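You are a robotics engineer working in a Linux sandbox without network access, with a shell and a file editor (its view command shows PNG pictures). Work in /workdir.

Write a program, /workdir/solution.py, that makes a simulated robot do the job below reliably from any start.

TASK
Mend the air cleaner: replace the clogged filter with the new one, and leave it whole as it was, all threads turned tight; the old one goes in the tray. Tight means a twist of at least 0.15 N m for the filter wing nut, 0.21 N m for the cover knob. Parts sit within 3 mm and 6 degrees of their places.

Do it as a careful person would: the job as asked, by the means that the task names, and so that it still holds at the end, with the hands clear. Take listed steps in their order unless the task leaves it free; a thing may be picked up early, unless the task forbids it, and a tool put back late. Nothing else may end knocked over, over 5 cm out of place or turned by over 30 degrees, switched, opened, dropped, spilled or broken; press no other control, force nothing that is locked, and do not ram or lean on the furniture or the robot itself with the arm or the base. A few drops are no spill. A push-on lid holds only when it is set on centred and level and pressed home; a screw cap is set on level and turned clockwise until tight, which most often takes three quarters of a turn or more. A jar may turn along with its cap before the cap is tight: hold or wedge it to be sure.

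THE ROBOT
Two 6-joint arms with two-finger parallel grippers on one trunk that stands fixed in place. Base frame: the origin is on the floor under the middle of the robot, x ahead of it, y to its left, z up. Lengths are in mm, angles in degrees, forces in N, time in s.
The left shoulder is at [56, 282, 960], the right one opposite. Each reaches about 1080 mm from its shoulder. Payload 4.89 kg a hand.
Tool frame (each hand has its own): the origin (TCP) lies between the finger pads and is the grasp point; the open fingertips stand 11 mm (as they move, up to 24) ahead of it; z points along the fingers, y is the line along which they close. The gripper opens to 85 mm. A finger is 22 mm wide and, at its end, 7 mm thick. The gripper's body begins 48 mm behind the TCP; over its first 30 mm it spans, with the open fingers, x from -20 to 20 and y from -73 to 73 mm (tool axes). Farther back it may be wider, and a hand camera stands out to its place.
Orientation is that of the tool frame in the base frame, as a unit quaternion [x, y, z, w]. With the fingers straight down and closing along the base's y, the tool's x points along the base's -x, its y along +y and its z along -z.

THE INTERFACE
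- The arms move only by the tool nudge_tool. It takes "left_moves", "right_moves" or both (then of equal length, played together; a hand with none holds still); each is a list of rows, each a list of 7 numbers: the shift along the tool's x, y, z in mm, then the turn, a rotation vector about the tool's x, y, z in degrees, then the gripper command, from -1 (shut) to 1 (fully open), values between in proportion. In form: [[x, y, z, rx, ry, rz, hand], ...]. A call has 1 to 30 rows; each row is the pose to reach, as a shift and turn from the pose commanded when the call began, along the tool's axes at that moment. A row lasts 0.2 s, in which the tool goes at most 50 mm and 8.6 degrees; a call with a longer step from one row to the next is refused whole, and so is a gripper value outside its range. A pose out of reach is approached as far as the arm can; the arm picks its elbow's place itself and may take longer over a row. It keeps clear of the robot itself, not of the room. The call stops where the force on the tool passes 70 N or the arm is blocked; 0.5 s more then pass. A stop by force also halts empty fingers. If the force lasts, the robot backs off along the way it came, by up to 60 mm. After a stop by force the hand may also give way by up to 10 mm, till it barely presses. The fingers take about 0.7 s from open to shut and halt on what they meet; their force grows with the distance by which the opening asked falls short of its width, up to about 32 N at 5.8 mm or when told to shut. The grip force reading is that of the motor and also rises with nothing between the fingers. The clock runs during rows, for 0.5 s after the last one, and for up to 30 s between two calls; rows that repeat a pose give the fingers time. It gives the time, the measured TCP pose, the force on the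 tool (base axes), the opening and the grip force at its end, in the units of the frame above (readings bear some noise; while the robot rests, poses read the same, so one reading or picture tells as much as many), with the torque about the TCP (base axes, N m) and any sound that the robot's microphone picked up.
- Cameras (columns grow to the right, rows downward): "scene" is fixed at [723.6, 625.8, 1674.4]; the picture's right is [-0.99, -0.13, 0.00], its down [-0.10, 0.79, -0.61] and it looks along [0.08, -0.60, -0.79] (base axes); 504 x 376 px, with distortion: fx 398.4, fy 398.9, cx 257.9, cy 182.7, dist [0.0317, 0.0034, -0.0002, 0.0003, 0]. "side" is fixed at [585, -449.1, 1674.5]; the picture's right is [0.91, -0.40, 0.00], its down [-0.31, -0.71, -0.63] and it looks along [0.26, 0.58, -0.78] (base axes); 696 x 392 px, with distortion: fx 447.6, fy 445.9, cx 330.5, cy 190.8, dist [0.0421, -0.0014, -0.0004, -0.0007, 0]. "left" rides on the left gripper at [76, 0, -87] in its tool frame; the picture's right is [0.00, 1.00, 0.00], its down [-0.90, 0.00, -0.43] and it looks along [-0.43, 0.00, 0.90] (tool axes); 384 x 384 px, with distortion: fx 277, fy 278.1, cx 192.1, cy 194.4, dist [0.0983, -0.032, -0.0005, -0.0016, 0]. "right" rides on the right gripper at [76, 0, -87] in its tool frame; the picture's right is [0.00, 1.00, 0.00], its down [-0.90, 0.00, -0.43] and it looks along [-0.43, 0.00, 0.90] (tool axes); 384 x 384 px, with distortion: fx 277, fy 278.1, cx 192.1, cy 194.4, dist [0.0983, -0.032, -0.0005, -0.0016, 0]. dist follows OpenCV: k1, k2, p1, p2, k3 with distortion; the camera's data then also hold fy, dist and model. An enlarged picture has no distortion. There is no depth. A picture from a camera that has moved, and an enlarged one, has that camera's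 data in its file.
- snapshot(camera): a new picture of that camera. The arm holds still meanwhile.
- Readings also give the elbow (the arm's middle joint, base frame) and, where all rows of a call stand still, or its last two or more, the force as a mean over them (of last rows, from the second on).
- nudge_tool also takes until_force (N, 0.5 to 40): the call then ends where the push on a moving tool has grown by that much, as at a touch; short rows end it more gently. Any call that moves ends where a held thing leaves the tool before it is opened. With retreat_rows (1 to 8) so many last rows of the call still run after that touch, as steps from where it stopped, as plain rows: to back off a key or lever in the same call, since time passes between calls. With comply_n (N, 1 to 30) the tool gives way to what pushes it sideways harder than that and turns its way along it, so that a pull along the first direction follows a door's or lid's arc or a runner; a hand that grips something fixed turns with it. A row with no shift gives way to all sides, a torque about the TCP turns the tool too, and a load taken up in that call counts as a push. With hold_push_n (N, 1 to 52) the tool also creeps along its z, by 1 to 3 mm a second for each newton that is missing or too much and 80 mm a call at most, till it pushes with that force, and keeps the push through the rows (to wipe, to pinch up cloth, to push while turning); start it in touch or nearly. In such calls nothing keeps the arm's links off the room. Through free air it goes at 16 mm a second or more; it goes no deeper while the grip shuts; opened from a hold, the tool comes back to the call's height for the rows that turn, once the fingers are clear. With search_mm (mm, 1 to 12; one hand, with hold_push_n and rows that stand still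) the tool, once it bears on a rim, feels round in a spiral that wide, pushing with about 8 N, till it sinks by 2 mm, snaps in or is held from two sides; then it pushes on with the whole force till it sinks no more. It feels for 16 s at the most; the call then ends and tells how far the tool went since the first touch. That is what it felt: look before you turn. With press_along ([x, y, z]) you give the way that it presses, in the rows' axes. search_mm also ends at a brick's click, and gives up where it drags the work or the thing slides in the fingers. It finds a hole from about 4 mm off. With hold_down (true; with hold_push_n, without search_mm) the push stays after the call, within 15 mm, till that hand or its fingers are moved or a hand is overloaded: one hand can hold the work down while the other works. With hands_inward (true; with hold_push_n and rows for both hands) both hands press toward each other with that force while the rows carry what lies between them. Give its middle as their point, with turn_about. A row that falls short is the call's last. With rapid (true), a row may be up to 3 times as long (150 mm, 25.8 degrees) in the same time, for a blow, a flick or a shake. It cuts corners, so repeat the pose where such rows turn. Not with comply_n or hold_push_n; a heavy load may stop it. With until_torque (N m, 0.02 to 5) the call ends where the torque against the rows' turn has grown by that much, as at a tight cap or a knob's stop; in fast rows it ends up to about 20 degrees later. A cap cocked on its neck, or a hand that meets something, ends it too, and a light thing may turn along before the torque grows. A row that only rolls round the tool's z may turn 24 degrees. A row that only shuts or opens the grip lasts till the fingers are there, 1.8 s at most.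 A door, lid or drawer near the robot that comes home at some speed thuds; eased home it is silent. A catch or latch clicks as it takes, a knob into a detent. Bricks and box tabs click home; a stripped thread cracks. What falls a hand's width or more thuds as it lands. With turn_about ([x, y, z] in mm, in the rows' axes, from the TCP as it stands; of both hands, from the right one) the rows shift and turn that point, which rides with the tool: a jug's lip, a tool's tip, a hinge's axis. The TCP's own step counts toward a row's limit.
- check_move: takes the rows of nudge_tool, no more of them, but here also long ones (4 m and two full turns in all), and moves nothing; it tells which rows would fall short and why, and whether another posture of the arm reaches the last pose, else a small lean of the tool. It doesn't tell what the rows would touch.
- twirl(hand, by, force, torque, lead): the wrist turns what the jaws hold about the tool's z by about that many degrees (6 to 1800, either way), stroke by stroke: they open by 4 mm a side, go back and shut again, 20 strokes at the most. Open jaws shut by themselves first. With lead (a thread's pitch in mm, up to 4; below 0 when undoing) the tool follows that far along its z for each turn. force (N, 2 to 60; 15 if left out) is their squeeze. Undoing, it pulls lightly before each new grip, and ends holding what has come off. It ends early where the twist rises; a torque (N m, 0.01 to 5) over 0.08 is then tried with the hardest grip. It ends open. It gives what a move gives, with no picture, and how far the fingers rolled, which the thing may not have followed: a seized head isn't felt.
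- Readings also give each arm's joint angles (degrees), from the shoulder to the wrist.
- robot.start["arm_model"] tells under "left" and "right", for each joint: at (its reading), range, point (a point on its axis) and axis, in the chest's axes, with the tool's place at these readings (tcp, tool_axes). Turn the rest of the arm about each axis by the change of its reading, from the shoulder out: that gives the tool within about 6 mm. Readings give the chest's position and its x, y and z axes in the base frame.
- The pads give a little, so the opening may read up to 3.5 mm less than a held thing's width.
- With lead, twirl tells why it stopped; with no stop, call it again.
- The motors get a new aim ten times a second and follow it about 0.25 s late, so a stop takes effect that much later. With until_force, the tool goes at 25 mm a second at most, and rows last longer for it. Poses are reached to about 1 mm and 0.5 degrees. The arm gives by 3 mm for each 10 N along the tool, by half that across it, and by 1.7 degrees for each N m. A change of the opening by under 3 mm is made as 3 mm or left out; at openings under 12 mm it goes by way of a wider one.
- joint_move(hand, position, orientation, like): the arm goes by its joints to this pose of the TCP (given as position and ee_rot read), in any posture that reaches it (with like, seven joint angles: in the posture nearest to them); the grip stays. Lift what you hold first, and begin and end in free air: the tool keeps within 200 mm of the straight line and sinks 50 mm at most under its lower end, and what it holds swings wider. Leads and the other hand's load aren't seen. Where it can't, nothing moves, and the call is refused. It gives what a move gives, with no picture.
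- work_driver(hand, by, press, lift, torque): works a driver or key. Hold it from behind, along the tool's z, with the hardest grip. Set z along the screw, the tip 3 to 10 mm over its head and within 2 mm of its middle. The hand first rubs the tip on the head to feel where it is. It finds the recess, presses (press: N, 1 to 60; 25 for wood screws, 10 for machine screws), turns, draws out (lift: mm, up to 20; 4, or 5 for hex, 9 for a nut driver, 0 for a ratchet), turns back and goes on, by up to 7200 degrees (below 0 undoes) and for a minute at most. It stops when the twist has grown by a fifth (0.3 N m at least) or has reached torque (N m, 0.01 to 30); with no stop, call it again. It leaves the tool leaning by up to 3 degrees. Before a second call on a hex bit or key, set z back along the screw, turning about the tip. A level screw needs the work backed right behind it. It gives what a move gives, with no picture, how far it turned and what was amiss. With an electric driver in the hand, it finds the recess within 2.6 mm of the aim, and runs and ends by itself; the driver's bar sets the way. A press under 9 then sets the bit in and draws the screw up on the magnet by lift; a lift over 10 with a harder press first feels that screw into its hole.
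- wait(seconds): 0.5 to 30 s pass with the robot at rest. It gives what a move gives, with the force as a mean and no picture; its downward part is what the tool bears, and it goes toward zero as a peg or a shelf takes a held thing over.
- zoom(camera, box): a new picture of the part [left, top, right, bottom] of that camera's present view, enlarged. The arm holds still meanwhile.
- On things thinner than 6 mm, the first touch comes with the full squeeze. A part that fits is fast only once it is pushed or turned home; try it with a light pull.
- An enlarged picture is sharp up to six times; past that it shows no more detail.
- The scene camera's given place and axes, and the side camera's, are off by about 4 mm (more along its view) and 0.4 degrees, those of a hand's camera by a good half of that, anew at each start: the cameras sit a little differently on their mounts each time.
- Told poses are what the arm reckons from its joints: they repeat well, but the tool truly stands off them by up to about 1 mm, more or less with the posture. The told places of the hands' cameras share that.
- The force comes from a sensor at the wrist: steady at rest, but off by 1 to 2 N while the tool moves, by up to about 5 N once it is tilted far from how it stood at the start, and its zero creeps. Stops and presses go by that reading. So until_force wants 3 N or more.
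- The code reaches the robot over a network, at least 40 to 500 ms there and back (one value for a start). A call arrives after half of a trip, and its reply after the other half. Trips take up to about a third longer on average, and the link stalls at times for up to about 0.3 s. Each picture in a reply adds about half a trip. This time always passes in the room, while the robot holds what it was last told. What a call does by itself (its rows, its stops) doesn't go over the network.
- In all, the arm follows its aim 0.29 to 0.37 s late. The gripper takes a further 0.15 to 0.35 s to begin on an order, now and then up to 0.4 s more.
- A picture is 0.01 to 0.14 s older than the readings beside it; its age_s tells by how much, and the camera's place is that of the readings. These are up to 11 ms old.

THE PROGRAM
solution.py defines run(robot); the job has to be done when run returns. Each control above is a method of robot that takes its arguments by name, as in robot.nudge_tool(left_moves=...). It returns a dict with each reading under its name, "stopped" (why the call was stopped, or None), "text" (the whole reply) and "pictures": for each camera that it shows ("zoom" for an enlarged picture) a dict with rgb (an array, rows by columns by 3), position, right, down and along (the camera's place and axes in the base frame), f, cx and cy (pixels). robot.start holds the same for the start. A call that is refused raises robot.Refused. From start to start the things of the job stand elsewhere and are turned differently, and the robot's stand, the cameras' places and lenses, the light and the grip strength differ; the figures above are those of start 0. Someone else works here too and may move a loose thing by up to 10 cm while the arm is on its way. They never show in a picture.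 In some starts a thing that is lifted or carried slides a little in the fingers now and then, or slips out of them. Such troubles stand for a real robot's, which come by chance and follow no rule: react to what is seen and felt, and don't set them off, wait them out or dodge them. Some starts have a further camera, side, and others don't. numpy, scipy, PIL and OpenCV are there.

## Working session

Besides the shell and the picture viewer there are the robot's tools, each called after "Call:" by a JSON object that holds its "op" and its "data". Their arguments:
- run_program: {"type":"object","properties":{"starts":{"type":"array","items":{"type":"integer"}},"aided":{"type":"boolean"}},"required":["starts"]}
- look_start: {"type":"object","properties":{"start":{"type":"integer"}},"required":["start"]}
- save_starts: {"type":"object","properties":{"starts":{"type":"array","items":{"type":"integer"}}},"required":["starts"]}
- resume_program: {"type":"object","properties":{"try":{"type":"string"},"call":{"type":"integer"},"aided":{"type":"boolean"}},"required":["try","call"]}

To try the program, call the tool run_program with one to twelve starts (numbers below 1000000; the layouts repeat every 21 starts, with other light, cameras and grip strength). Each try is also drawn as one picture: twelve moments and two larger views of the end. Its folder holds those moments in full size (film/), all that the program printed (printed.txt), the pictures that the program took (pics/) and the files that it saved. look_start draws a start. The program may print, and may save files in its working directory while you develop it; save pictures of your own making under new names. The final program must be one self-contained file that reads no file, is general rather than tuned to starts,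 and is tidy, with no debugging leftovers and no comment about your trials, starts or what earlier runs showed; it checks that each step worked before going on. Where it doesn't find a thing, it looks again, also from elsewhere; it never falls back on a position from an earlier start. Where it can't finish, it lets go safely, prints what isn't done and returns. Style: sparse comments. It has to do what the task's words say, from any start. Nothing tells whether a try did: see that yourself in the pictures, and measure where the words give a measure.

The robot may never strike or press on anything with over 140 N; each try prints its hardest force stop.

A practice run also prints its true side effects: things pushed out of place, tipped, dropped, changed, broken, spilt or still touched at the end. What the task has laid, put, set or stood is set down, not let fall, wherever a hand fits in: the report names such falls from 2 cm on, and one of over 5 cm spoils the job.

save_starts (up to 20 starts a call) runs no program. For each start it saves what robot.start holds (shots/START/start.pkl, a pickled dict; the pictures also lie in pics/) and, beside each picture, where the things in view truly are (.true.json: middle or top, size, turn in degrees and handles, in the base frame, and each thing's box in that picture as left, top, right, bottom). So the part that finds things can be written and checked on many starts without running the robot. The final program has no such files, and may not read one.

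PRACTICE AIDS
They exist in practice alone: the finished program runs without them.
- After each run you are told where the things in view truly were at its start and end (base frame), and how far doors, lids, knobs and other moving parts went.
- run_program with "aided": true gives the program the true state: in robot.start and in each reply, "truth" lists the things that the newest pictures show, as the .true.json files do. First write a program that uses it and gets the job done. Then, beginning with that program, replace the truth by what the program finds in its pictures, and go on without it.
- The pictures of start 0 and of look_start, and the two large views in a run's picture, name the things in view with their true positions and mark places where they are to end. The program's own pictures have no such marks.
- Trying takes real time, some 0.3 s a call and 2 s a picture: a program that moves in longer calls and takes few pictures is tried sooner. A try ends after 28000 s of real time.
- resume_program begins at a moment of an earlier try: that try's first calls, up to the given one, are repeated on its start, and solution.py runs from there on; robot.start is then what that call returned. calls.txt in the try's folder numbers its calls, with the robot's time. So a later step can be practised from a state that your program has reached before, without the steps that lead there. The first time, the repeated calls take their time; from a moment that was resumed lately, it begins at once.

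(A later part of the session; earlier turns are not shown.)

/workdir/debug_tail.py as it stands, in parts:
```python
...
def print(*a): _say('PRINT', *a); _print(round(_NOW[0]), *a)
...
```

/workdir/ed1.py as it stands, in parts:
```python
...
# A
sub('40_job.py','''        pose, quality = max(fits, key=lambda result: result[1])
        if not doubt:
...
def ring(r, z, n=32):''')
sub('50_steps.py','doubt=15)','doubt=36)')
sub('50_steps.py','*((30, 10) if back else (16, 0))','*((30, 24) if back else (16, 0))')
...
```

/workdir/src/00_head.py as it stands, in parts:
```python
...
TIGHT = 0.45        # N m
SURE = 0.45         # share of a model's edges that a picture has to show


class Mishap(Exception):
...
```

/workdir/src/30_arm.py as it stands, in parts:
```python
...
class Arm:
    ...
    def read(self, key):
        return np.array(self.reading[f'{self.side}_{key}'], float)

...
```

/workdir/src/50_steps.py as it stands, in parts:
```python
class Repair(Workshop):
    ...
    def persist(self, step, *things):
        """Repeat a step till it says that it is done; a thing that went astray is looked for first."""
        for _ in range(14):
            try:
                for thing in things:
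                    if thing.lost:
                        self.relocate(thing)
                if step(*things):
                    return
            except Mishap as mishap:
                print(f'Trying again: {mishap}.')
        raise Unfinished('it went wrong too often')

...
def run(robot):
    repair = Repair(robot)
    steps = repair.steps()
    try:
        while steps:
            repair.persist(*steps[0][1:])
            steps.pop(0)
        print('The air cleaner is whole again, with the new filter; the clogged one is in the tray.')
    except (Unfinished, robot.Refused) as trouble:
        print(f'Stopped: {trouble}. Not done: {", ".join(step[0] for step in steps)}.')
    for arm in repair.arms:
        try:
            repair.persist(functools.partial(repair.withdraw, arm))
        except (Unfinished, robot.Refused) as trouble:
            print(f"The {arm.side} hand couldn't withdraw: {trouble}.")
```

Call:
{"op": "run_program", "data": {"starts": [42,43,44,47,50,51,52,53,54,58,61,62], "aided": true}}

```text
start 42: the program ran to its end; ended at 764 s after 427 calls; force stops 0; side effects: none; picture: runs/025_start42/film.png
truly, at the start (base frame, mm): new filter middle [664.0, 53.0, 765.0], turned -56.0 degrees; air cleaner cover middle [820.0, 150.0, 893.0], turned -90.0 degrees; cover knob middle [820.0, 150.0, 943.0], turned -90.0 degrees; scrap pan top [799.0, -69.0, 744.0], turned 74.0 degrees
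truly, at the end (base frame, mm): new filter middle [821.0, 150.0, 883.0], turned -49.0 degrees; air cleaner cover middle [820.0, 150.0, 893.0], turned -85.0 degrees; cover knob middle [820.0, 150.0, 943.0], turned 14.0 degrees; clogged filter middle [799.0, -70.0, 769.0], turned -81.0 degrees; scrap pan top [799.0, -69.0, 744.0], turned 74.0 degrees
595 Trying again: the cover isn't where it was.
756 The air cleaner is whole again, with the new filter; the clogged one is in the tray.
cpu 10

start 43: the program ran to its end; ended at 873 s after 490 calls; force stops 0; side effects: none; picture: runs/025_start43/film.png
truly, at the start (base frame, mm): new filter middle [818.0, 73.0, 765.0], turned 129.0 degrees; air cleaner cover middle [820.0, 150.0, 893.0], turned -90.0 degrees; cover knob middle [820.0, 150.0, 943.0], turned -90.0 degrees; scrap pan top [860.0, -160.0, 744.0], turned -90.0 degrees
truly, at the end (base frame, mm): new filter middle [820.0, 150.0, 883.0], turned 84.0 degrees; air cleaner cover middle [819.0, 150.0, 893.0], turned -90.0 degrees; cover knob middle [820.0, 150.0, 943.0], turned 12.0 degrees; clogged filter middle [861.0, -163.0, 769.0], turned -98.0 degrees; scrap pan top [860.0, -160.0, 744.0], turned -90.0 degrees
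864 The air cleaner is whole again, with the new filter; the clogged one is in the tray.
cpu 11

start 44: the program ran to its end; ended at 875 s after 478 calls; force stops 0; side effects: none; picture: runs/025_start44/film.png
truly, at the start (base frame, mm): new filter middle [847.0, -96.0, 765.0], turned 7.0 degrees; air cleaner cover middle [820.0, -150.0, 893.0], turned -90.0 degrees; cover knob middle [820.0, -150.0, 943.0], turned -90.0 degrees; scrap pan top [802.0, -274.0, 744.0], turned 116.0 degrees
truly, at the end (base frame, mm): new filter middle [820.0, -151.0, 883.0], turned 68.0 degrees; air cleaner cover middle [821.0, -151.0, 893.0], turned -90.0 degrees; cover knob middle [820.0, -150.0, 943.0], turned 13.0 degrees; clogged filter middle [801.0, -274.0, 769.0], turned -90.0 degrees; scrap pan top [802.0, -274.0, 744.0], turned 116.0 degrees
867 The air cleaner is whole again, with the new filter; the clogged one is in the tray.
cpu 16

start 47: the program ran to its end; ended at 874 s after 442 calls; force stops 0; side effects: none; picture: runs/025_start47/film.png
truly, at the start (base frame, mm): new filter middle [800.0, 95.0, 765.0], turned 165.0 degrees; air cleaner cover middle [820.0, 200.0, 893.0], turned -90.0 degrees; cover knob middle [820.0, 200.0, 943.0], turned -90.0 degrees; scrap pan top [860.0, -110.0, 744.0], turned -90.0 degrees
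truly, at the end (base frame, mm): new filter middle [820.0, 200.0, 883.0], turned 150.0 degrees; air cleaner cover middle [819.0, 200.0, 893.0], turned -89.0 degrees; filter wing nut middle [820.0, 200.0, 917.0], turned -38.0 degrees; cover knob middle [820.0, 200.0, 943.0], turned 10.0 degrees; clogged filter middle [860.0, -112.0, 769.0], turned -90.0 degrees; scrap pan top [860.0, -110.0, 744.0], turned -90.0 degrees
511 Trying again: the wing nut isn't where it was.
712 searched cover
864 The air cleaner is whole again, with the new filter; the clogged one is in the tray.
cpu 12

start 50: the program ran to its end; ended at 781 s after 446 calls; force stops 0; side effects: none; picture: runs/025_start50/film.png
truly, at the start (base frame, mm): new filter middle [737.0, 94.0, 765.0], turned -59.0 degrees; air cleaner cover middle [820.0, 200.0, 893.0], turned -90.0 degrees; cover knob middle [820.0, 200.0, 943.0], turned -90.0 degrees; scrap pan top [788.0, -35.0, 744.0], turned 162.0 degrees
truly, at the end (base frame, mm): new filter middle [820.0, 200.0, 883.0], turned -59.0 degrees; air cleaner cover middle [820.0, 199.0, 893.0], turned -90.0 degrees; cover knob middle [820.0, 200.0, 943.0], turned 16.0 degrees; clogged filter middle [788.0, -35.0, 769.0], turned -90.0 degrees; scrap pan top [788.0, -35.0, 744.0], turned 161.0 degrees
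773 The air cleaner is whole again, with the new filter; the clogged one is in the tray.
cpu 11

start 51: the program ran to its end; ended at 898 s after 466 calls; force stops 0; side effects: none; picture: runs/025_start51/film.png
truly, at the start (base frame, mm): new filter middle [790.0, 21.0, 765.0], turned 167.0 degrees; air cleaner cover middle [820.0, 100.0, 893.0], turned -90.0 degrees; cover knob middle [820.0, 100.0, 943.0], turned -90.0 degrees; scrap pan top [860.0, -210.0, 744.0], turned -90.0 degrees
truly, at the end (base frame, mm): new filter middle [820.0, 99.0, 883.0], turned 137.0 degrees; air cleaner cover middle [821.0, 99.0, 893.0], turned -90.0 degrees; cover knob middle [820.0, 100.0, 943.0], turned 8.0 degrees; clogged filter middle [861.0, -208.0, 769.0], turned -89.0 degrees; scrap pan top [860.0, -210.0, 744.0], turned -90.0 degrees
888 The air cleaner is whole again, with the new filter; the clogged one is in the tray.
cpu 12

start 52: the program ran to its end; ended at 901 s after 463 calls; force stops 0; side effects: none; picture: runs/025_start52/film.png
truly, at the start (base frame, mm): new filter middle [667.0, -77.0, 765.0], turned -50.0 degrees; air cleaner cover middle [820.0, 150.0, 893.0], turned -90.0 degrees; cover knob middle [820.0, 150.0, 943.0], turned -90.0 degrees; scrap pan top [864.0, -64.0, 744.0], turned 1.0 degrees
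truly, at the end (base frame, mm): new filter middle [821.0, 149.0, 883.0], turned -50.0 degrees; air cleaner cover middle [820.0, 150.0, 893.0], turned -90.0 degrees; cover knob middle [820.0, 150.0, 943.0], turned 9.0 degrees; clogged filter middle [864.0, -64.0, 769.0], turned -90.0 degrees; scrap pan top [864.0, -64.0, 744.0], turned 1.0 degrees
891 The air cleaner is whole again, with the new filter; the clogged one is in the tray.
cpu 11

start 53: the program ran to its end; ended at 938 s after 489 calls; force stops 0; side effects: none; picture: runs/025_start53/film.png
truly, at the start (base frame, mm): new filter middle [802.0, 2.0, 765.0], turned 4.0 degrees; air cleaner cover middle [820.0, 50.0, 893.0], turned -90.0 degrees; cover knob middle [820.0, 50.0, 943.0], turned -90.0 degrees; scrap pan top [676.0, -172.0, 744.0], turned -176.0 degrees
truly, at the end (base frame, mm): new filter middle [821.0, 50.0, 883.0], turned -25.0 degrees; air cleaner cover middle [820.0, 50.0, 893.0], turned -91.0 degrees; cover knob middle [820.0, 50.0, 943.0], turned -81.0 degrees; clogged filter middle [676.0, -170.0, 769.0], turned -90.0 degrees; scrap pan top [676.0, -172.0, 744.0], turned -176.0 degrees
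929 The air cleaner is whole again, with the new filter; the clogged one is in the tray.
cpu 13

start 54: the program ran to its end; ended at 853 s after 458 calls; force stops 0; side effects: none; picture: runs/025_start54/film.png
truly, at the start (base frame, mm): new filter middle [750.0, 206.0, 765.0], turned 71.0 degrees; air cleaner cover middle [820.0, 200.0, 893.0], turned -90.0 degrees; cover knob middle [820.0, 200.0, 943.0], turned -90.0 degrees; scrap pan top [744.0, -37.0, 744.0], turned -112.0 degrees
truly, at the end (base frame, mm): new filter middle [820.0, 200.0, 883.0], turned 73.0 degrees; air cleaner cover middle [821.0, 200.0, 893.0], turned -90.0 degrees; cover knob middle [820.0, 200.0, 943.0], turned 13.0 degrees; clogged filter middle [744.0, -37.0, 769.0], turned -90.0 degrees; scrap pan top [744.0, -37.0, 744.0], turned -112.0 degrees
844 The air cleaner is whole again, with the new filter; the clogged one is in the tray.
cpu 11

start 58: the program ran to its end; ended at 877 s after 443 calls; force stops 0; side effects: none; picture: runs/025_start58/film.png
truly, at the start (base frame, mm): new filter middle [792.0, -49.0, 765.0], turned 176.0 degrees; air cleaner cover middle [820.0, 150.0, 893.0], turned -90.0 degrees; cover knob middle [820.0, 150.0, 943.0], turned -90.0 degrees; scrap pan top [860.0, -160.0, 744.0], turned -90.0 degrees
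truly, at the end (base frame, mm): new filter middle [820.0, 150.0, 883.0], turned -168.0 degrees; air cleaner cover middle [821.0, 150.0, 893.0], turned -89.0 degrees; cover knob middle [820.0, 150.0, 943.0], turned 16.0 degrees; clogged filter middle [861.0, -159.0, 769.0], turned -91.0 degrees; scrap pan top [860.0, -160.0, 744.0], turned -90.0 degrees
867 The air cleaner is whole again, with the new filter; the clogged one is in the tray.
cpu 12

start 61: the program ran to its end; ended at 750 s after 453 calls; force stops 0; side effects: none; picture: runs/025_start61/film.png
truly, at the start (base frame, mm): new filter middle [783.0, 154.0, 765.0], turned -103.0 degrees; air cleaner cover middle [820.0, 200.0, 893.0], turned -90.0 degrees; cover knob middle [820.0, 200.0, 943.0], turned -90.0 degrees; scrap pan top [865.0, 3.0, 744.0], turned -4.0 degrees
truly, at the end (base frame, mm): new filter middle [820.0, 199.0, 883.0], turned -118.0 degrees; air cleaner cover middle [821.0, 199.0, 893.0], turned -90.0 degrees; cover knob middle [820.0, 200.0, 943.0], turned 12.0 degrees; clogged filter middle [844.0, 3.0, 769.0], turned -90.0 degrees; scrap pan top [865.0, 3.0, 744.0], turned -4.0 degrees
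742 The air cleaner is whole again, with the new filter; the clogged one is in the tray.
cpu 10

start 62: the program ran to its end; ended at 832 s after 469 calls; force stops 0; side effects: none; picture: runs/025_start62/film.png
truly, at the start (base frame, mm): new filter middle [821.0, -49.0, 765.0], turned -82.0 degrees; air cleaner cover middle [820.0, 100.0, 893.0], turned -90.0 degrees; cover knob middle [820.0, 100.0, 943.0], turned -90.0 degrees; scrap pan top [860.0, -210.0, 744.0], turned -90.0 degrees
truly, at the end (base frame, mm): new filter middle [821.0, 100.0, 883.0], turned -82.0 degrees; air cleaner cover middle [821.0, 100.0, 893.0], turned -90.0 degrees; cover knob middle [820.0, 100.0, 943.0], turned 12.0 degrees; clogged filter middle [861.0, -210.0, 769.0], turned -83.0 degrees; scrap pan top [860.0, -210.0, 744.0], turned -90.0 degrees
822 The air cleaner is whole again, with the new filter; the clogged one is in the tray.
cpu 12
```

```bash
cd /workdir && cat w.sh; grep -n "tighten\|TIGHT" runs/025_start53/trace.txt; awk '/> tighten knob/{f=1} f' runs/025_start53/trace.txt | head -60 | cut -c1-200
```

```text
w () 
{ 
    awk -v a=$2 -v b=$3 '$1>=a && $1<=b' runs/$1/trace.txt | cut -c1-${4:-190}
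}
338: 580.7 > tighten wing nut
418: 731.5 TIGHT wing nut
468: 800.0 > tighten knob
526: 921.2 TIGHT knob
 800.0 > tighten knob
 802.3     play l 7 [820.1  50.7 965.6 135.    0. ] at [820.3  50.5 965.2] 135 w 52.4 Fz -0.1 Mz 0.02 [-0.8  1.6]  
 804.6     play l 1 [820.1  50.7 965.6 135.    0. ] at [819.7  50.1 965.4] 135 w 32.0 Fz 0.8 Mz 0.02 [-2.4 -0.2]  
 808.2     play l 13 [ 820.1   50.7  964.4 -135.     0. ] at [819.5  49.6 964.7] -135 w 32.0 Fz 1.2 Mz 0.04 [-0.4 -2.7] {'until_torque': 0.15} 
 810.3     play l 1 [ 820.1   50.7  964.4 -135.     0. ] at [819.5  49.5 964.7] -135 w 51.7 Fz 0.0 Mz 0.03 [-0.3  1. ]  
 813.8     play l 13 [820.1  50.7 964.9 135.    0. ] at [820.9  51.7 964.2] 135 w 51.7 Fz 0.1 Mz 0.01 [-0.4  1.1]  
 816.0     play l 1 [820.1  50.7 964.9 135.    0. ] at [819.6  50.2 964.5] 135 w 32.0 Fz 0.7 Mz -0.02 [-4.4 -1.1]  
 819.5     play l 13 [ 820.1   50.7  963.6 -135.     0. ] at [819.6  49.2 963.5] -135 w 32.0 Fz -0.2 Mz 0.04 [-6.7 -2.2] {'until_torque': 0.15} 
 821.6     play l 1 [ 820.1   50.7  963.6 -135.     0. ] at [819.6  49.2 963.6] -135 w 51.7 Fz 0.0 Mz 0.01 [-0.1  1.8]  
 825.3     play l 13 [820.1  50.7 964.1 135.    0. ] at [821.1  53.1 964.2] 135 w 51.7 Fz -0.1 Mz 0.0 [-0.2  1.4]  
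 826.4     play l 1 [820.1  50.7 964.1 135.    0. ] at [820.1  51.3 963.6] 135 w 51.7 Fz 0.1 Mz 0.02 [-0.5  1.7]  
 827.5     play l 1 [820.1  50.3 964.4 135.    0. ] at [820.1  50.1 964.1] 135 w 51.7 Fz -0.2 Mz 0.01 [-0.7  1.1]  
 828.6     play l 1 [820.1  50.7 964.4 135.    0. ] at [820.1  50.  964.2] 135 w 51.7 Fz 0.1 Mz 0.01 [-0.6  1.7]  
 829.7     play l 1 [820.   51.1 964.4 135.    0. ] at [820.1  51.5 964.4] 135 w 51.7 Fz -0.1 Mz 0.0 [-0.7  1.4]  
 831.3     play l 1 [820.1  50.7 964.1 135.    0. ] at [819.4  50.2 964.5] 135 w 32.0 Fz 1.7 Mz 0.0 [-2.9  0. ]  
 834.8     play l 13 [ 820.1   50.7  962.9 -135.     0. ] at [819.4  49.3 963.6] -135 w 32.0 Fz 2.1 Mz 0.05 [-2.3 -3.5] {'until_torque': 0.15} 
 836.8     play l 1 [ 820.1   50.7  962.9 -135.     0. ] at [819.4  49.1 963.7] -135 w 51.7 Fz 0.3 Mz 0.02 [-0.7  1.3]  
 840.4     play l 13 [820.1  50.7 963.4 135.    0. ] at [820.9  53.1 962.1] 135 w 51.7 Fz -0.3 Mz 0.02 [-0.4  1.2]  
 841.5     play l 1 [820.1  50.7 963.4 135.    0. ] at [819.6  50.  963.8] 135 w 51.7 Fz 0.0 Mz 0.0 [-0.5  1.7]  
 842.6     play l 1 [820.4  51.1 963.1 135.    0. ] at [820.5  50.7 962.9] 135 w 51.7 Fz 0.1 Mz 0.02 [-0.3  1.7]  
 843.8     play l 1 [820.1  51.1 963.4 135.    0. ] at [820.5  50.7 964.2] 135 w 51.7 Fz -0.1 Mz 0.01 [-0.8  1.3]  
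 844.9     play l 1 [819.9  51.1 962.9 135.    0. ] at [819.2  50.8 963.3] 135 w 51.7 Fz -0.4 Mz 0.02 [-0.6  1.5]  
 846.8     play l 1 [820.1  50.7 963.4 135.    0. ] at [819.1  50.7 963.3] 135 w 32.0 Fz 0.0 Mz 0.04 [-1.8  0.5]  
 850.4     play l 13 [ 820.1   50.7  962.1 -135.     0. ] at [818.9  49.1 962.3] -135 w 32.0 Fz 1.2 Mz 0.02 [-2.8 -3.1] {'until_torque': 0.15} 
 852.5     play l 1 [ 820.1   50.7  962.1 -135.     0. ] at [818.9  49.  962.3] -135 w 51.7 Fz -0.3 Mz 0.01 [-0.4  1. ]  
 856.0     play l 13 [820.1  50.7 962.6 135.    0. ] at [820.8  52.4 962.7] 135 w 51.7 Fz 0.2 Mz 0.01 [-0.7  1.1]  
 857.1     play l 1 [820.1  50.7 962.6 135.    0. ] at [820.5  51.  962.6] 135 w 51.7 Fz 0.4 Mz 0.02 [-1.   1.5]  
 858.2     play l 1 [819.8  50.5 962.6 135.    0. ] at [819.7  50.4 962.6] 135 w 51.7 Fz 0.4 Mz 0.02 [-0.7  1.2]  
 860.6     play l 1 [820.1  50.7 962.6 135.    0. ] at [819.6  50.2 962.6] 135 w 32.0 Fz 0.4 Mz 0.02 [-3.  -0.1]  
 864.1     play l 13 [ 820.1   50.7  961.4 -135.     0. ] at [819.7  49.5 961.8] -135 w 32.0 Fz 2.4 Mz 0.05 [-0.3 -2.6] {'until_torque': 0.15} 
 866.3     play l 1 [ 820.1   50.7  961.4 -135.     0. ] at [819.7  49.4 961.8] -135 w 51.7 Fz 0.0 Mz 0.01 [-0.7  1.2]  
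 869.8     play l 13 [820.1  50.7 961.9 135.    0. ] at [819.8  51.7 961.3] 135 w 51.7 Fz -0.1 Mz 0.01 [-0.5  0.9]  
 872.1     play l 1 [820.1  50.7 961.9 135.    0. ] at [818.9  50.6 961.5] 135 w 32.0 Fz 0.4 Mz 0.01 [-3.4 -0.8]  
 875.7     play l 13 [ 820.1   50.7  960.6 -135.     0. ] at [819.   48.9 960.7] -135 w 32.0 Fz 1.9 Mz 0.05 [-2.1 -6.5] {'until_torque': 0.15} 
 877.6     play l 1 [ 820.1   50.7  960.6 -135.     0. ] at [819.   48.8 960.8] -135 w 51.7 Fz 0.4 Mz 0.0 [-0.7  1.6]  
 881.2     play l 13 [820.1  50.7 961.1 135.    0. ] at [821.4  54.1 960.7] 135 w 51.7 Fz 0.4 Mz 0.01 [-1.2  1.2]  
 882.3     play l 1 [820.1  50.7 961.1 135.    0. ] at [820.2  50.8 960.3] 135 w 51.7 Fz -0.1 Mz 0.0 [-0.9  1.3]  
 883.5     play l 1 [820.   50.6 961.6 135.    0. ] at [820.2  50.8 960.5] 135 w 51.7 Fz -0.4 Mz 0.0 [-0.8  1.5]  
 884.6     play l 1 [819.9  50.6 962.  135.    0. ] at [819.6  50.1 961.7] 135 w 51.7 Fz -0.5 Mz 0.0 [-0.6  1.6]  
 885.7     play l 1 [820.2  50.9 961.6 135.    0. ] at [820.4  50.9 961.3] 135 w 51.7 Fz -0.1 Mz 0.02 [-0.7  1.1]  
 887.4     play l 1 [820.1  50.7 961.1 135.    0. ] at [819.6  49.9 961.7] 135 w 32.0 Fz 1.0 Mz 0.01 [-2.9 -1.1]  
 891.0     play l 13 [ 820.1   50.7  959.9 -135.     0. ] at [819.7  49.4 960.8] -135 w 32.0 Fz 0.8 Mz 0.05 [-0.2 -2.1] {'until_torque': 0.15} 
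 892.7     play l 1 [ 820.1   50.7  959.9 -135.     0. ] at [819.6  50.8 960. ] -135 w 51.7 Fz 0.0 Mz 0.02 [0.  1.1]  
 896.2     play l 13 [820.1  50.7 960.4 135.    0. ] at [820.4  50.6 960.5] 135 w 51.7 Fz 0.5 Mz 0.01 [-0.5  0.9]  
 898.5     play l 1 [820.1  50.7 960.4 135.    0. ] at [819.8  49.8 960.6] 135 w 32.0 Fz 0.6 Mz 0.01 [-2.2 -1. ]  
 902.1     play l 13 [ 820.1   50.7  959.1 -135.     0. ] at [819.8  49.5 959.8] -135 w 32.0 Fz 1.1 Mz 0.14 [-5.3  0.5] {'until_torque': 0.15} 
 904.0     play l 1 [ 820.1   50.7  959.1 -135.     0. ] at [819.8  49.5 959.8] -135 w 51.7 Fz -0.2 Mz 0.02 [-0.7  1.8]  
 907.7     play l 13 [820.1  50.7 959.6 135.    0. ] at [821.   51.7 958.8] 134 w 51.7 Fz 0.0 Mz 0.02 [-0.3  1.4]  
 910.1     play l 1 [820.1  50.7 959.6 135.    0. ] at [819.5  50.2 959.2] 134 w 32.0 Fz 1.0 Mz -0.02 [-6.  -2.4]  
 911.5     play l 13 [ 820.1   50.7  958.6 -135.     0. ] at [819.6  50.2 959.2] 125 w 32.0 Fz -0.5 Mz -0.14 [-0.8  0.6] {'until_torque': 0.15} stopped in row 4 (left hand): the torque grew by the amo
 912.6     play l 1 [820.1  50.7 958.6 119.1   0. ] at [819.6  50.3 959.2] 120 w 32.0 Fz 1.5 Mz 0.2 [-3.1 -0.8]  
 913.8     play l 1 [820.1  50.7 958.6 113.1   0. ] at [819.7  50.4 959.1] 114 w 32.0 Fz 2.4 Mz 0.32 [-4.3 -1.4]  
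 914.9     play l 1 [820.1  50.7 958.6 107.1   0. ] at [819.7  50.4 959.1] 109 w 32.0 Fz 2.5 Mz 0.36 [-4.1 -0.5]  
 916.0     play l 1 [820.1  50.7 958.6 101.1   0. ] at [819.8  50.2 958.8] 102 w 31.6 Fz 0.5 Mz 0.31 [-3.1 -1.1]  
 917.2     play l 1 [820.1  50.7 958.6  95.1   0. ] at [819.9  50.4 958.8] 96 w 31.3 Fz 0.9 Mz 0.31 [-4.  -0.1]  
 918.5     play l 1 [820.1  50.7 958.6  89.1   0. ] at [820.1  50.9 958.6] 91 w 31.3 Fz 0.0 Mz 0.47 [0.1 0.6]  
 919.7     play l 1 [820.1  50.7 958.6  83.1   0. ] at [820.3  51.  958.6] 85 w 31.3 Fz 0.5 Mz 0.6 [-1.2  1.4]  
 921.2     play l 1 [820.1  50.7 958.6  83.1   0. ] at [820.3  50.9 958.5] 84 w 52.0 Fz -0.2 Mz 0.01 [-0.3  1.4]  
 921.2 TIGHT knob
 921.2 > spot_on_stud knob
```

```bash
cd /workdir && awk '/> mount cover/{f=1} f' runs/025_start47/trace.txt | head -24 | cut -c1-330
```

```text
 693.1 > mount cover
 696.6     play l 13 [ 840.9  345.1 1035.8   -0.1    0. ] at [ 841.2  344.5 1034.7] 0 w 57.9 Fz -0.2 Mz -0.01 [0.2 0.5]  
 699.4     play l 9 [ 821.   200.1 1035.8    0.     0. ] at [ 822.1  199.2 1034.6] 0 w 57.9 Fz 0.0 Mz 0.0 [0.8 0.9]  
 699.4   hold#36 True [ 0.5  0.9 76.6] tilt 0.7 [821.9 199.6 999. ] true [821.0, 200.0, 999.0] yaw -90.0 tilt 1
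 701.1     play l 1 [ 821.2  200.3 1030.3    0.     0. ] at [ 821.3  200.3 1030. ] 0 w 57.9 Fz -0.2 Mz -0.01 [0.8 0.1]  
 704.6     play l 27 [821.2 200.3 924.3   0.    0. ] at [820.8 200.4 984.8] 0 w 57.9 Fz 1.0 Mz 0.01 [0.3 0. ] {'until_force': 4} stopped in row 14 (left hand): the force on the tool changed
 706.1     play l 16 [821.2 200.3 924.3   0.    0. ] at [820.7 200.5 984.8] 0 w 57.9 Fz 1.7 Mz -0.02 [0.3 0.4] {'until_force': 9} stopped in row 3 (left hand): the force on the tool changed 
 712.4     play l 2 [820.7 200.5 984.8   0.3  -0.2] at [820.3 200.7 928.4] 0 w 57.9 Fz 1.0 Mz 0.01 [0.9 0. ] {'hold_push_n': 8, 'search_mm': 4} stopped in row 2 (left hand): it sank and bears again, or is
 712.4        180.0, -160.0] | the left tool went since the first touch: [-0.3, -0.1, -56.3] | chest position: [0.1, -0.0, 960.2] | chest axes: [[1.0, 0.0, 0.0], [0.0, 1.0, 0.0], [0.0, 0.0, 1.0]] | stopped in row 2 (left hand): it sank and bears again, or is held from two sides; the commanded pose is now the measured one
 712.4   hold#37 True [ 1.5  1.3 76. ] tilt 0.6 [819.6 200.8 893.4] true [819.0, 200.0, 893.0] yaw -89.0 tilt 0
 715.0     play l 1 [820.3 200.7 928.4   0.2   0.2] at [820.2 200.3 928.5] 0 w 81.9 Fz 0.7 Mz -0.01 [0.4 0.5]  
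 715.0 > spot_on_stud cover
 716.7     play l 4 [821.2 200.2 995.7   0.    0. ] at [821.5 200.4 995. ] 0 w 81.9 Fz -0.1 Mz 0.0 [-0.1  0.1]  
 716.7   inspect#38 left cover [819.2 200.8 893.7] yaw 4 tilt 1 moved [-2.5  0.8  1. ] q 0.64 true [819.0, 200.0, 893.0] yaw -89.0 tilt 0
 716.7 > pick knob left
 716.7   PLAN knob tilt 0 left [772.6 421.  764.9   0.    0. ] 52
 719.9     play l 8 [772.6 421.  884.7   0.    0. ] at [772.7 420.8 884.1] 0 w 81.9 Fz 0.5 Mz -0.02 [0.6 0.1]  
 721.6     play l 1 [772.6 421.  884.7   0.    0. ] at [772.8 420.4 884.2] 0 w 53.1 Fz 0.7 Mz -0.02 [ 0.7 -0.1]  
 723.5     play l 5 [772.6 421.  798.1   0.    0. ] at [773.  420.7 797.3] 0 w 52.8 Fz 0.6 Mz -0.01 [0.3 0.3]  
 723.5   inspect#39 left knob [772.6 421.2 748.7] yaw -1 tilt 0 moved [-0.   0.2  0. ] q 0.81 true [771.0, 421.0, 749.0] yaw 45.0 tilt 0
 723.5   PLAN knob tilt 0 left [772.6 421.2 764.9   0.    0. ] 52
 725.1     play l 1 [772.6 421.  798.1   0.    0. ] at [772.9 420.7 797.7] 0 w 53.1 Fz 0.7 Mz -0.02 [0.6 0.2]  
 726.2     play l 1 [772.6 421.2 798.1   0.    0. ] at [773.  420.5 797.8] 0 w 53.1 Fz 0.7 Mz -0.01 [0.1 0.2]  
 728.5     play l 1 [772.6 421.2 764.9   0.    0. ] at [772.5 420.7 764.5] 0 w 52.8 Fz 1.0 Mz 0.0 [0.9 0.1] {'until_force': 5} 
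```

View /workdir/runs/025_start61/film.png

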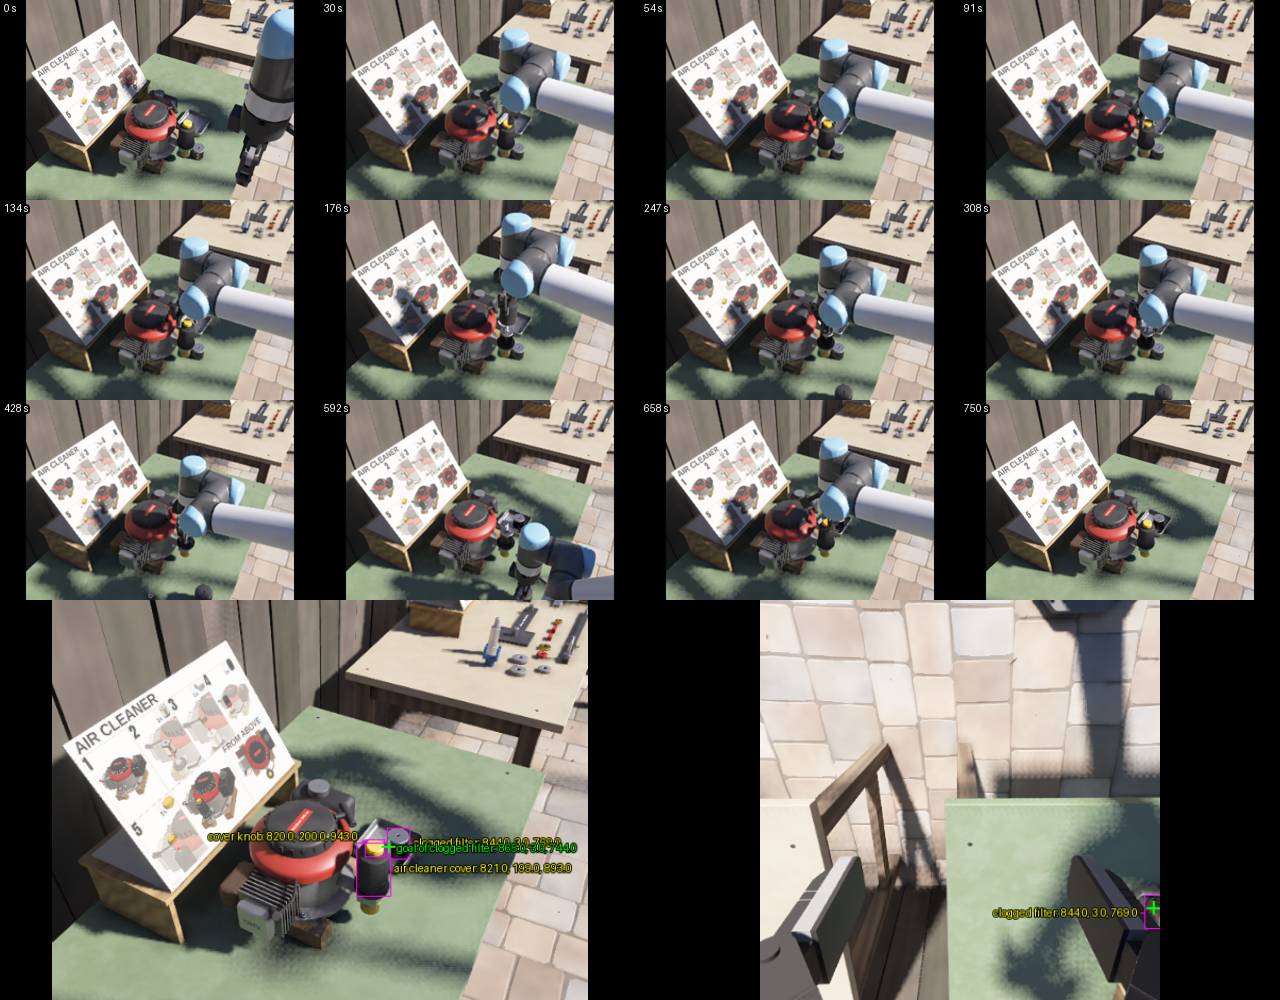

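```bash
cd /workdir && ls; ls runs/025_start53; grep -n "PLAN knob" runs/025_start53/trace.txt | cut -c1-150; head -5 runs/025_start53/calls.txt | cut -c1-400; grep -il "sound\|crack\|heard" runs/*/calls.txt runs/*/printed.txt runs/*/trace.txt 2>/dev/null | head; grep -rih "sound\|crack\|heard" runs/*/printed.txt runs/*/trace.txt 2>/dev/null | cut -c1-250 | head; awk 'length>120' src/*.py
```

```text
base.py
build.sh
cal.pkl
cal1.py
cal2.py
collect15.py
debug_tail.py
dev.py
ed1.py
eng.py
lg.py
lk.py
mont.py
o11.txt
o16.txt
o17.txt
pics
runs
shots
solution.py
src
src_before_AF
src_v1
start0
t1.py
t10.py
t11.py
t12.py
t13.py
t14.py
t15.py
t16.py
t17.py
t18.py
t19.py
t2.py
t3.py
t4.py
t5.py
t6.py
t7.py
t8.py
t9.py
t_motion.py
v
w.sh
x_drop.py
x_probe.py
calls.txt
film
film.png
log.pkl
pics
printed.txt
solution.py
trace.txt
449: 772.0   PLAN knob tilt 0 left [772.5 272.2 765.1   0.    0. ] 52
454: 779.0   PLAN knob tilt 0 left [772.3 272.2 765.1   0.    0. ] 52
1 1.6 s nudge_tool
2 3.3 s nudge_tool
3 3.6 s snapshot
4 4.9 s zoom
5 5.8 s snapshot
        for dx, dy, yaw in ((-70, 0, 0), (-170, 0, 0), (-90, 150, -35), (-90, -150, 35), (-120, 320, 0), (-120, -320, 0)):
```

```bash
cd /workdir && for s in 53 54 58; do echo == $s; grep -n "knob" runs/025_start$s/trace.txt | grep "inspect\|hold" | cut -c1-170 | tail -6; awk '/> tighten knob/{f=1} f' runs/025_start$s/trace.txt | grep -c "until_torque"; awk '/> tighten knob/{f=1} f' runs/025_start$s/trace.txt | grep -B9 "TIGHT knob" | cut -c1-150; done; cat x_probe.py | head -40; ls runs | head -40
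```

```text
== 53
23:  23.6   inspect#12 left knob [820.9  50.8 944.8] yaw 0 tilt 0 moved [-0.7 -0.2  0. ] q 0.77 true [820.0, 50.0, 943.0] yaw -90.0 tilt 0
25:  26.5   inspect#13 left knob [819.7  49.6 944.8] yaw 2 tilt 0 moved [-1.8 -1.3  0. ] q 0.77 true [820.0, 50.0, 943.0] yaw -90.0 tilt 0
114: 200.6   inspect#14 left knob [772.5 272.2 748.9] yaw -1 tilt 0 moved [1.1 1.5 0. ] q 0.81 true [772.0, 271.0, 749.0] yaw -45.0 tilt 0
453: 779.0   inspect#37 left knob [772.3 272.2 748.9] yaw -1 tilt 0 moved [-0.1 -0.   0. ] q 0.82 true [772.0, 271.0, 749.0] yaw -45.0 tilt 0
458: 784.1   inspect#38 left knob [772.4 272.3 748.9] yaw 0 tilt 0 moved [ 0.1  0.1 -0. ] q 0.9 true [772.0, 271.0, 749.0] yaw -45.0 tilt 0
530: 925.5   inspect#40 left knob [820.5  50.5 942.4] yaw -1 tilt 1 moved [ 0.3 -0.2 -0.5] q 0.78 true [820.0, 50.0, 943.0] yaw -81.0 tilt 0
9
 911.5     play l 13 [ 820.1   50.7  958.6 -135.     0. ] at [819.6  50.2 959.2] 125 w 32.0 Fz -0.5 Mz -0.14 [-0.8  0.6] {'until_torque': 0.15} stoppe
 912.6     play l 1 [820.1  50.7 958.6 119.1   0. ] at [819.6  50.3 959.2] 120 w 32.0 Fz 1.5 Mz 0.2 [-3.1 -0.8]  
 913.8     play l 1 [820.1  50.7 958.6 113.1   0. ] at [819.7  50.4 959.1] 114 w 32.0 Fz 2.4 Mz 0.32 [-4.3 -1.4]  
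 914.9     play l 1 [820.1  50.7 958.6 107.1   0. ] at [819.7  50.4 959.1] 109 w 32.0 Fz 2.5 Mz 0.36 [-4.1 -0.5]  
 916.0     play l 1 [820.1  50.7 958.6 101.1   0. ] at [819.8  50.2 958.8] 102 w 31.6 Fz 0.5 Mz 0.31 [-3.1 -1.1]  
 917.2     play l 1 [820.1  50.7 958.6  95.1   0. ] at [819.9  50.4 958.8] 96 w 31.3 Fz 0.9 Mz 0.31 [-4.  -0.1]  
 918.5     play l 1 [820.1  50.7 958.6  89.1   0. ] at [820.1  50.9 958.6] 91 w 31.3 Fz 0.0 Mz 0.47 [0.1 0.6]  
 919.7     play l 1 [820.1  50.7 958.6  83.1   0. ] at [820.3  51.  958.6] 85 w 31.3 Fz 0.5 Mz 0.6 [-1.2  1.4]  
 921.2     play l 1 [820.1  50.7 958.6  83.1   0. ] at [820.3  50.9 958.5] 84 w 52.0 Fz -0.2 Mz 0.01 [-0.3  1.4]  
 921.2 TIGHT knob
== 54
26:  26.6   inspect#15 left knob [816.8 200.3 943.8] yaw 0 tilt 0 moved [0.1 0.3 0. ] q 0.78 true [820.0, 200.0, 943.0] yaw -90.0 tilt 0
28:  29.4   inspect#16 left knob [820.4 202.6 943.8] yaw -1 tilt 0 moved [3.7 2.7 0. ] q 0.77 true [820.0, 200.0, 943.0] yaw -90.0 tilt 0
114: 189.2   inspect#17 left knob [768.3 420.  748.8] yaw -2 tilt 0 moved [-0.7  0.6  0. ] q 0.73 true [769.0, 419.0, 749.0] yaw 45.0 tilt 0
417: 701.4   inspect#36 left knob [768.7 420.  748.8] yaw -3 tilt 0 moved [ 0.4 -0.   0. ] q 0.74 true [769.0, 419.0, 749.0] yaw 45.0 tilt 0
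422: 706.3   inspect#37 left knob [768.  420.1 748.8] yaw 1 tilt 0 moved [-0.7  0.1 -0. ] q 0.8 true [769.0, 419.0, 749.0] yaw 45.0 tilt 0
492: 839.9   inspect#39 left knob [819.7 200.3 942.3] yaw 1 tilt 0 moved [ 0.3 -0.  -0.5] q 0.78 true [820.0, 200.0, 943.0] yaw 13.0 tilt 0
9
 826.9     play l 13 [ 819.4  200.4  958.5 -135.     0. ] at [819.9 200.  958.8] 129 w 32.0 Fz 0.7 Mz -0.16 [-0.1 -0.4] {'until_torque': 0.15} stopped
 827.9     play l 1 [819.4 200.4 958.5 122.6   0. ] at [819.9 200.1 958.8] 123 w 32.0 Fz 0.3 Mz 0.21 [ 3.3 -1.3]  
 829.0     play l 1 [819.4 200.4 958.5 116.6   0. ] at [819.9 200.1 958.8] 117 w 32.0 Fz 0.5 Mz 0.24 [ 2.4 -1.9]  
 830.1     play l 1 [819.4 200.4 958.5 110.6   0. ] at [819.9 200.2 958.7] 112 w 32.0 Fz 1.0 Mz 0.32 [ 1.9 -1.4]  
 831.1     play l 1 [819.4 200.4 958.5 104.6   0. ] at [819.5 201.  958.8] 105 w 31.6 Fz 0.1 Mz 0.21 [0.2 1.8]  
 832.2     play l 1 [819.4 200.4 958.5  98.6   0. ] at [819.7 200.5 958.8] 99 w 31.2 Fz 0.2 Mz 0.18 [3.2 1.3]  
 833.2     play l 1 [819.4 200.4 958.5  92.6   0. ] at [819.8 200.3 958.7] 94 w 31.2 Fz 0.1 Mz 0.41 [3.8 0. ]  
 834.3     play l 1 [819.4 200.4 958.5  86.6   0. ] at [819.9 200.6 958.6] 88 w 31.2 Fz 0.4 Mz 0.47 [1.4 0.7]  
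 835.7     play l 1 [819.4 200.4 958.5  86.6   0. ] at [819.6 200.4 958.5] 87 w 52.0 Fz 0.4 Mz -0.02 [ 0.3 -0.1]  
 835.7 TIGHT knob
== 58
26:  25.5   inspect#15 left knob [818.  147.8 941. ] yaw 0 tilt 0 moved [ 0.1 -0.2  0. ] q 0.89 true [820.0, 150.0, 943.0] yaw -90.0 tilt 0
28:  28.3   inspect#16 left knob [818.7 151.3 941. ] yaw 3 tilt 0 moved [0.8 3.4 0. ] q 0.84 true [820.0, 150.0, 943.0] yaw -90.0 tilt 0
110: 186.4   inspect#17 left knob [769.5 368.8 748.8] yaw 0 tilt 0 moved [-1.2 -0.7  0. ] q 0.89 true [770.0, 370.0, 749.0] yaw 47.0 tilt 0
415: 725.6   inspect#39 left knob [769.2 368.6 748.8] yaw 0 tilt 0 moved [-0.2 -0.2  0. ] q 0.89 true [770.0, 370.0, 749.0] yaw 47.0 tilt 0
420: 730.7   inspect#40 left knob [769.5 368.8 748.8] yaw 0 tilt 0 moved [0.2 0.2 0. ] q 0.91 true [770.0, 370.0, 749.0] yaw 47.0 tilt 0
481: 858.6   inspect#42 left knob [819.6 149.4 942.5] yaw -3 tilt 0 moved [ 0.2  0.1 -0.3] q 0.91 true [820.0, 150.0, 943.0] yaw 16.0 tilt 0
9
 843.4     play l 1 [819.4 149.3 959.1 135.    0. ] at [819.8 150.2 959.1] 135 w 32.1 Fz -0.1 Mz 0.01 [4.1 0.4]  
 844.8     play l 13 [ 819.4  149.3  958.5 -135.     0. ] at [819.7 150.3 959. ] 127 w 31.6 Fz -0.3 Mz -0.14 [-0.6  1. ] {'until_torque': 0.15} stoppe
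 846.0     play l 1 [819.4 149.3 958.5 120.5   0. ] at [819.8 150.3 958.9] 122 w 31.6 Fz 0.0 Mz 0.18 [0.4 1.7]  
 847.1     play l 1 [819.4 149.3 958.5 114.5   0. ] at [819.9 150.3 958.9] 115 w 31.6 Fz -0.3 Mz 0.29 [2.  2.7]  
 848.3     play l 1 [819.4 149.3 958.5 108.5   0. ] at [820.  150.2 958.7] 109 w 31.6 Fz -0.6 Mz 0.22 [1.5 1.9]  
 849.4     play l 1 [819.4 149.3 958.5 102.5   0. ] at [820.1 149.8 958.7] 104 w 31.3 Fz 0.1 Mz 0.32 [1.3 1.6]  
 850.6     play l 1 [819.4 149.3 958.5  96.5   0. ] at [820.1 149.7 958.6] 98 w 31.3 Fz -0.2 Mz 0.41 [0.8 3. ]  
 851.7     play l 1 [819.4 149.3 958.5  90.5   0. ] at [820.1 149.2 958.3] 92 w 31.3 Fz -0.4 Mz 0.48 [1.8 1.6]  
 854.1     play l 1 [819.4 149.3 958.5  90.5   0. ] at [820.1 149.2 958.3] 92 w 52.1 Fz -0.1 Mz 0.01 [-1.  -0.6]  
 854.1 TIGHT knob

def _probe(robot):
    r = Repair(robot); r.survey(); r.measure_stud(); arm = r.arm; S = r.stud
    arm.jaws(0)
    def corner(sign):
        p = arm.pose; a, b = p(np.array([11., 0, 24.4])) - S, p(np.array([-11., 0, 24.4])) - S
        return (a if (a[2] - b[2]) * sign > 0 else b).round(1)
    def at(c, yaw, lean, sign):
        R = tool_pose([0, 0, 0, yaw, lean]).R
        a, b = R @ [11, 0, 24.4], R @ [-11, 0, 24.4]
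        return np.r_[S + c - (a if (a[2] - b[2]) * sign > 0 else b), yaw, lean]
    out = []
    r.travel(arm, at([-40, 140, 90], -30, 30, -1))
    for x, y in ((30, 88), (42, 88), (54, 88), (66, 88), (54, 104), (66, 118), (80, 118), (54, 72), (42, 72), (42, 56), (30, 56)):
        arm.move(at([x, y, 52], -30, 30, -1), until_force=5)
        hit = arm.move(at([x, y, 6], -30, 30, -1), step=4, until_force=4)
        out.append(f'down {x} {y} {hit} {corner(-1)}')
        arm.move(raised(arm.stance, S[2] + 52 - corner(-1)[2] - S[2]), step=15)
    arm.move(backed(arm.stance, 80))
    for yaw, lean in ((-90, 45), (0, 45)):
        d = turned(yaw)[:, 0]
        for z in (110, 95, 80, 65, 52, 40, 28):
            r.travel(arm, at(-70 * d + [0, 0, z], yaw, lean, 1))
            hit = arm.move(at(-5 * d + [0, 0, z], yaw, lean, 1), step=5, until_force=4)
            out.append(f'side {yaw} {z} {hit} {corner(1)} {arm.read("force")}')
            arm.move(at(-70 * d + [0, 0, z], yaw, lean, 1), step=15)
            _say(out[-1])
    open('probe.txt', 'w').write('\n'.join(out))
_run = _probe
003_start0
004_start0
005_start0
006_start0
007_start0
008_start0
009_start0
010_start0
011_start0
012_start0
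013_start0
014_start10
014_start12
014_start13
014_start14
014_start15
014_start2
014_start3
014_start4
014_start5
014_start6
014_start7
014_start8
015_start21
015_start22
015_start23
015_start26
015_start27
015_start28
015_start29
015_start31
015_start32
015_start37
015_start39
015_start5
016_start2
017_start0
017_start1
017_start2
018_start0
```

```bash
cd /workdir && grep -B7 "TIGHT wing" runs/025_start53/trace.txt | cut -c1-150; awk '$2>725 && $2<733' runs/025_start53/calls.txt; awk '$2>917 && $2<922' runs/025_start53/calls.txt
cat > solution.py <<'EOF'
def run(robot):
    print([k for k in robot.start if k not in ('pictures',)])
    for k in range(22):
        r = robot.nudge_tool(left_moves=[[0, 0, 0, 0, 0, 3, -1]])
        lines = [l for l in r['text'].split('\n') if not l.startswith(('left_', 'right_', 'chest', 'time'))]
        print(k, r['left_moment'][2], r['left_gripper_width'], lines)
EOF
```

```text
 724.1     play l 1 [820.1  50.7 933.4 -41.5   0. ] at [820.1  49.7 933.8] -41 w 16.7 Fz -0.2 Mz 0.23 [-3.3 -1.3]  
 725.2     play l 1 [820.1  50.7 933.4 -47.5   0. ] at [820.5  49.2 933.9] -47 w 16.7 Fz 0.3 Mz 0.24 [-2.7 -1.7]  
 726.4     play l 1 [820.1  50.7 933.4 -53.5   0. ] at [820.   49.5 933.8] -53 w 16.7 Fz 0.4 Mz 0.29 [-1.6 -2.6]  
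 727.5     play l 1 [820.1  50.7 933.4 -59.5   0. ] at [820.1  49.5 933.8] -59 w 16.7 Fz 0.8 Mz 0.36 [-4.2 -0.2]  
 728.6     play l 1 [820.1  50.7 933.4 -65.5   0. ] at [820.1  49.5 933.8] -64 w 16.7 Fz 0.8 Mz 0.44 [-4.5 -0.1]  
 729.8     play l 1 [820.1  50.7 933.4 -71.5   0. ] at [820.   49.5 933.8] -70 w 17.3 Fz 1.4 Mz 0.58 [-5.1 -0.2]  
 731.5     play l 1 [820.1  50.7 933.4 -71.5   0. ] at [821.2  50.7 933.6] -71 w 50.0 Fz 0.1 Mz 0.02 [-0.6  1.4]  
 731.5 TIGHT wing nut
379 725.2 s nudge_tool
380 726.4 s nudge_tool
381 727.5 s nudge_tool
382 728.6 s nudge_tool
383 729.8 s nudge_tool
384 731.5 s nudge_tool
385 732.9 s nudge_tool
477 917.2 s nudge_tool
478 918.5 s nudge_tool
479 919.7 s nudge_tool
480 921.2 s nudge_tool
```

Call:
{"op": "resume_program", "data": {"try": "025_start53", "call": 381, "aided": true}}

```text
start 53: the program ran to its end; ended at 752 s after 22 calls; force stops 0; side effects: air wing nut is still touched; picture: runs/026_start53/film.png
truly, at the start (base frame, mm): new filter middle [802.0, 2.0, 765.0], turned 4.0 degrees; air cleaner cover middle [820.0, 50.0, 893.0], turned -90.0 degrees; cover knob middle [820.0, 50.0, 943.0], turned -90.0 degrees; scrap pan top [676.0, -172.0, 744.0], turned -176.0 degrees
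truly, at the end (base frame, mm): new filter middle [821.0, 50.0, 883.0], turned -25.0 degrees; air cleaner cover middle [710.0, 182.0, 781.0], turned -91.0 degrees; cover knob middle [772.0, 271.0, 749.0], turned -45.0 degrees; clogged filter middle [676.0, -170.0, 769.0], turned -90.0 degrees; scrap pan top [676.0, -172.0, 744.0], turned -176.0 degrees; tray middle [676.0, -172.0, 752.0], turned -176.0 degrees; service leaflet middle [1209.0, 53.0, 1013.0], turned -89.0 degrees
['stopped', 'text', 'time', 'left_position', 'left_ee_rot', 'left_force', 'left_moment', 'left_gripper_width', 'left_grasp_force', 'left_joint angles', 'left_elbow', 'right_position', 'right_ee_rot', 'right_force', 'right_moment', 'right_gripper_width', 'right_grasp_force', 'right_joint angles', 'right_elbow', "left joints allow a turn about the tool's z of", 'chest position', 'chest axes', 'truth', 'arm_model']
0 0.43 16.7 ["left joints allow a turn about the tool's z of: [130.0, -220.0]"]
1 0.45 16.7 ["left joints allow a turn about the tool's z of: [120.0, -220.0]"]
2 0.5 17.3 ["left joints allow a turn about the tool's z of: [120.0, -220.0]"]
3 0.51 17.3 ["left joints allow a turn about the tool's z of: [120.0, -230.0]"]
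4 0.61 17.3 ["left joints allow a turn about the tool's z of: [110.0, -230.0]"]
5 0.64 17.3 ["left joints allow a turn about the tool's z of: [110.0, -230.0]"]
6 0.67 17.3 ["left joints allow a turn about the tool's z of: [110.0, -230.0]"]
7 0.69 17.3 ["left joints allow a turn about the tool's z of: [100.0, -240.0]"]
8 0.8 17.7 ["left joints allow a turn about the tool's z of: [100.0, -240.0]"]
9 0.74 17.7 ["left joints allow a turn about the tool's z of: [100.0, -240.0]"]
10 0.89 17.7 ["left joints allow a turn about the tool's z of: [100.0, -250.0]"]
11 0.89 17.7 ["left joints allow a turn about the tool's z of: [90.0, -250.0]"]
12 1.0 17.7 ["left joints allow a turn about the tool's z of: [90.0, -250.0]"]
13 1.04 18.0 ["left joints allow a turn about the tool's z of: [90.0, -260.0]"]
14 1.09 18.0 ["left joints allow a turn about the tool's z of: [80.0, -260.0]"]
15 1.11 18.0 ["left joints allow a turn about the tool's z of: [80.0, -260.0]"]
16 1.16 18.0 ["left joints allow a turn about the tool's z of: [80.0, -260.0]"]
17 1.21 18.0 ["left joints allow a turn about the tool's z of: [70.0, -270.0]"]
18 1.31 18.4 ["left joints allow a turn about the tool's z of: [70.0, -270.0]"]
19 1.31 18.4 ["left joints allow a turn about the tool's z of: [70.0, -270.0]"]
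20 1.33 18.7 ["left joints allow a turn about the tool's z of: [70.0, -280.0]"]
21 1.38 18.7 ["left joints allow a turn about the tool's z of: [60.0, -280.0]"]
```

```bash
cd /workdir && cat > ed2.py <<'EOF'
def sub(f,a,b):
    s=open('src/'+f).read(); assert s.count(a)==1,(f,a,s.count(a)); open('src/'+f,'w').write(s.replace(a,b))
sub('40_job.py','''        for dx, dy, yaw in ((-70, 0, 0), (-170, 0, 0), (-90, 150, -35), (-90, -150, 35), (-120, 320, 0), (-120, -320, 0)):
''','''        for dx, dy, yaw in LOOKOUTS:
''')
sub('00_head.py','''SURE = 0.45         # share of a model's edges that a picture has to show
''','''SURE = 0.45         # share of a model's edges that a picture has to show
LOOKOUTS = (-70, 0, 0), (-170, 0, 0), (-90, 150, -35), (-90, -150, 35), (-120, 320, 0), (-120, -320, 0)
''')
sub('50_steps.py','''            except Mishap as mishap:
                print(f'Trying again: {mishap}.')''','''            except (Mishap, self.robot.Refused) as mishap:
                print(f'Trying again: {mishap}.')''')
sub('50_steps.py','''    except (Unfinished, robot.Refused) as trouble:
        print(f'Stopped''','''    except Unfinished as trouble:
        print(f'Stopped''')
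sub('50_steps.py','''        except (Unfinished, robot.Refused) as trouble:
            print(f"The {arm.side}''','''        except Unfinished as trouble:
            print(f"The {arm.side}''')
EOF
python3 ed2.py && ./build.sh final && awk 'length>120' solution.py; python3 -m pyflakes solution.py 2>&1 | head; grep -n "open(\|pickle\|truth" solution.py; cp solution.py final_v1.py
```

```text
1238 solution.py
python3.13: No module named pyflakes
```

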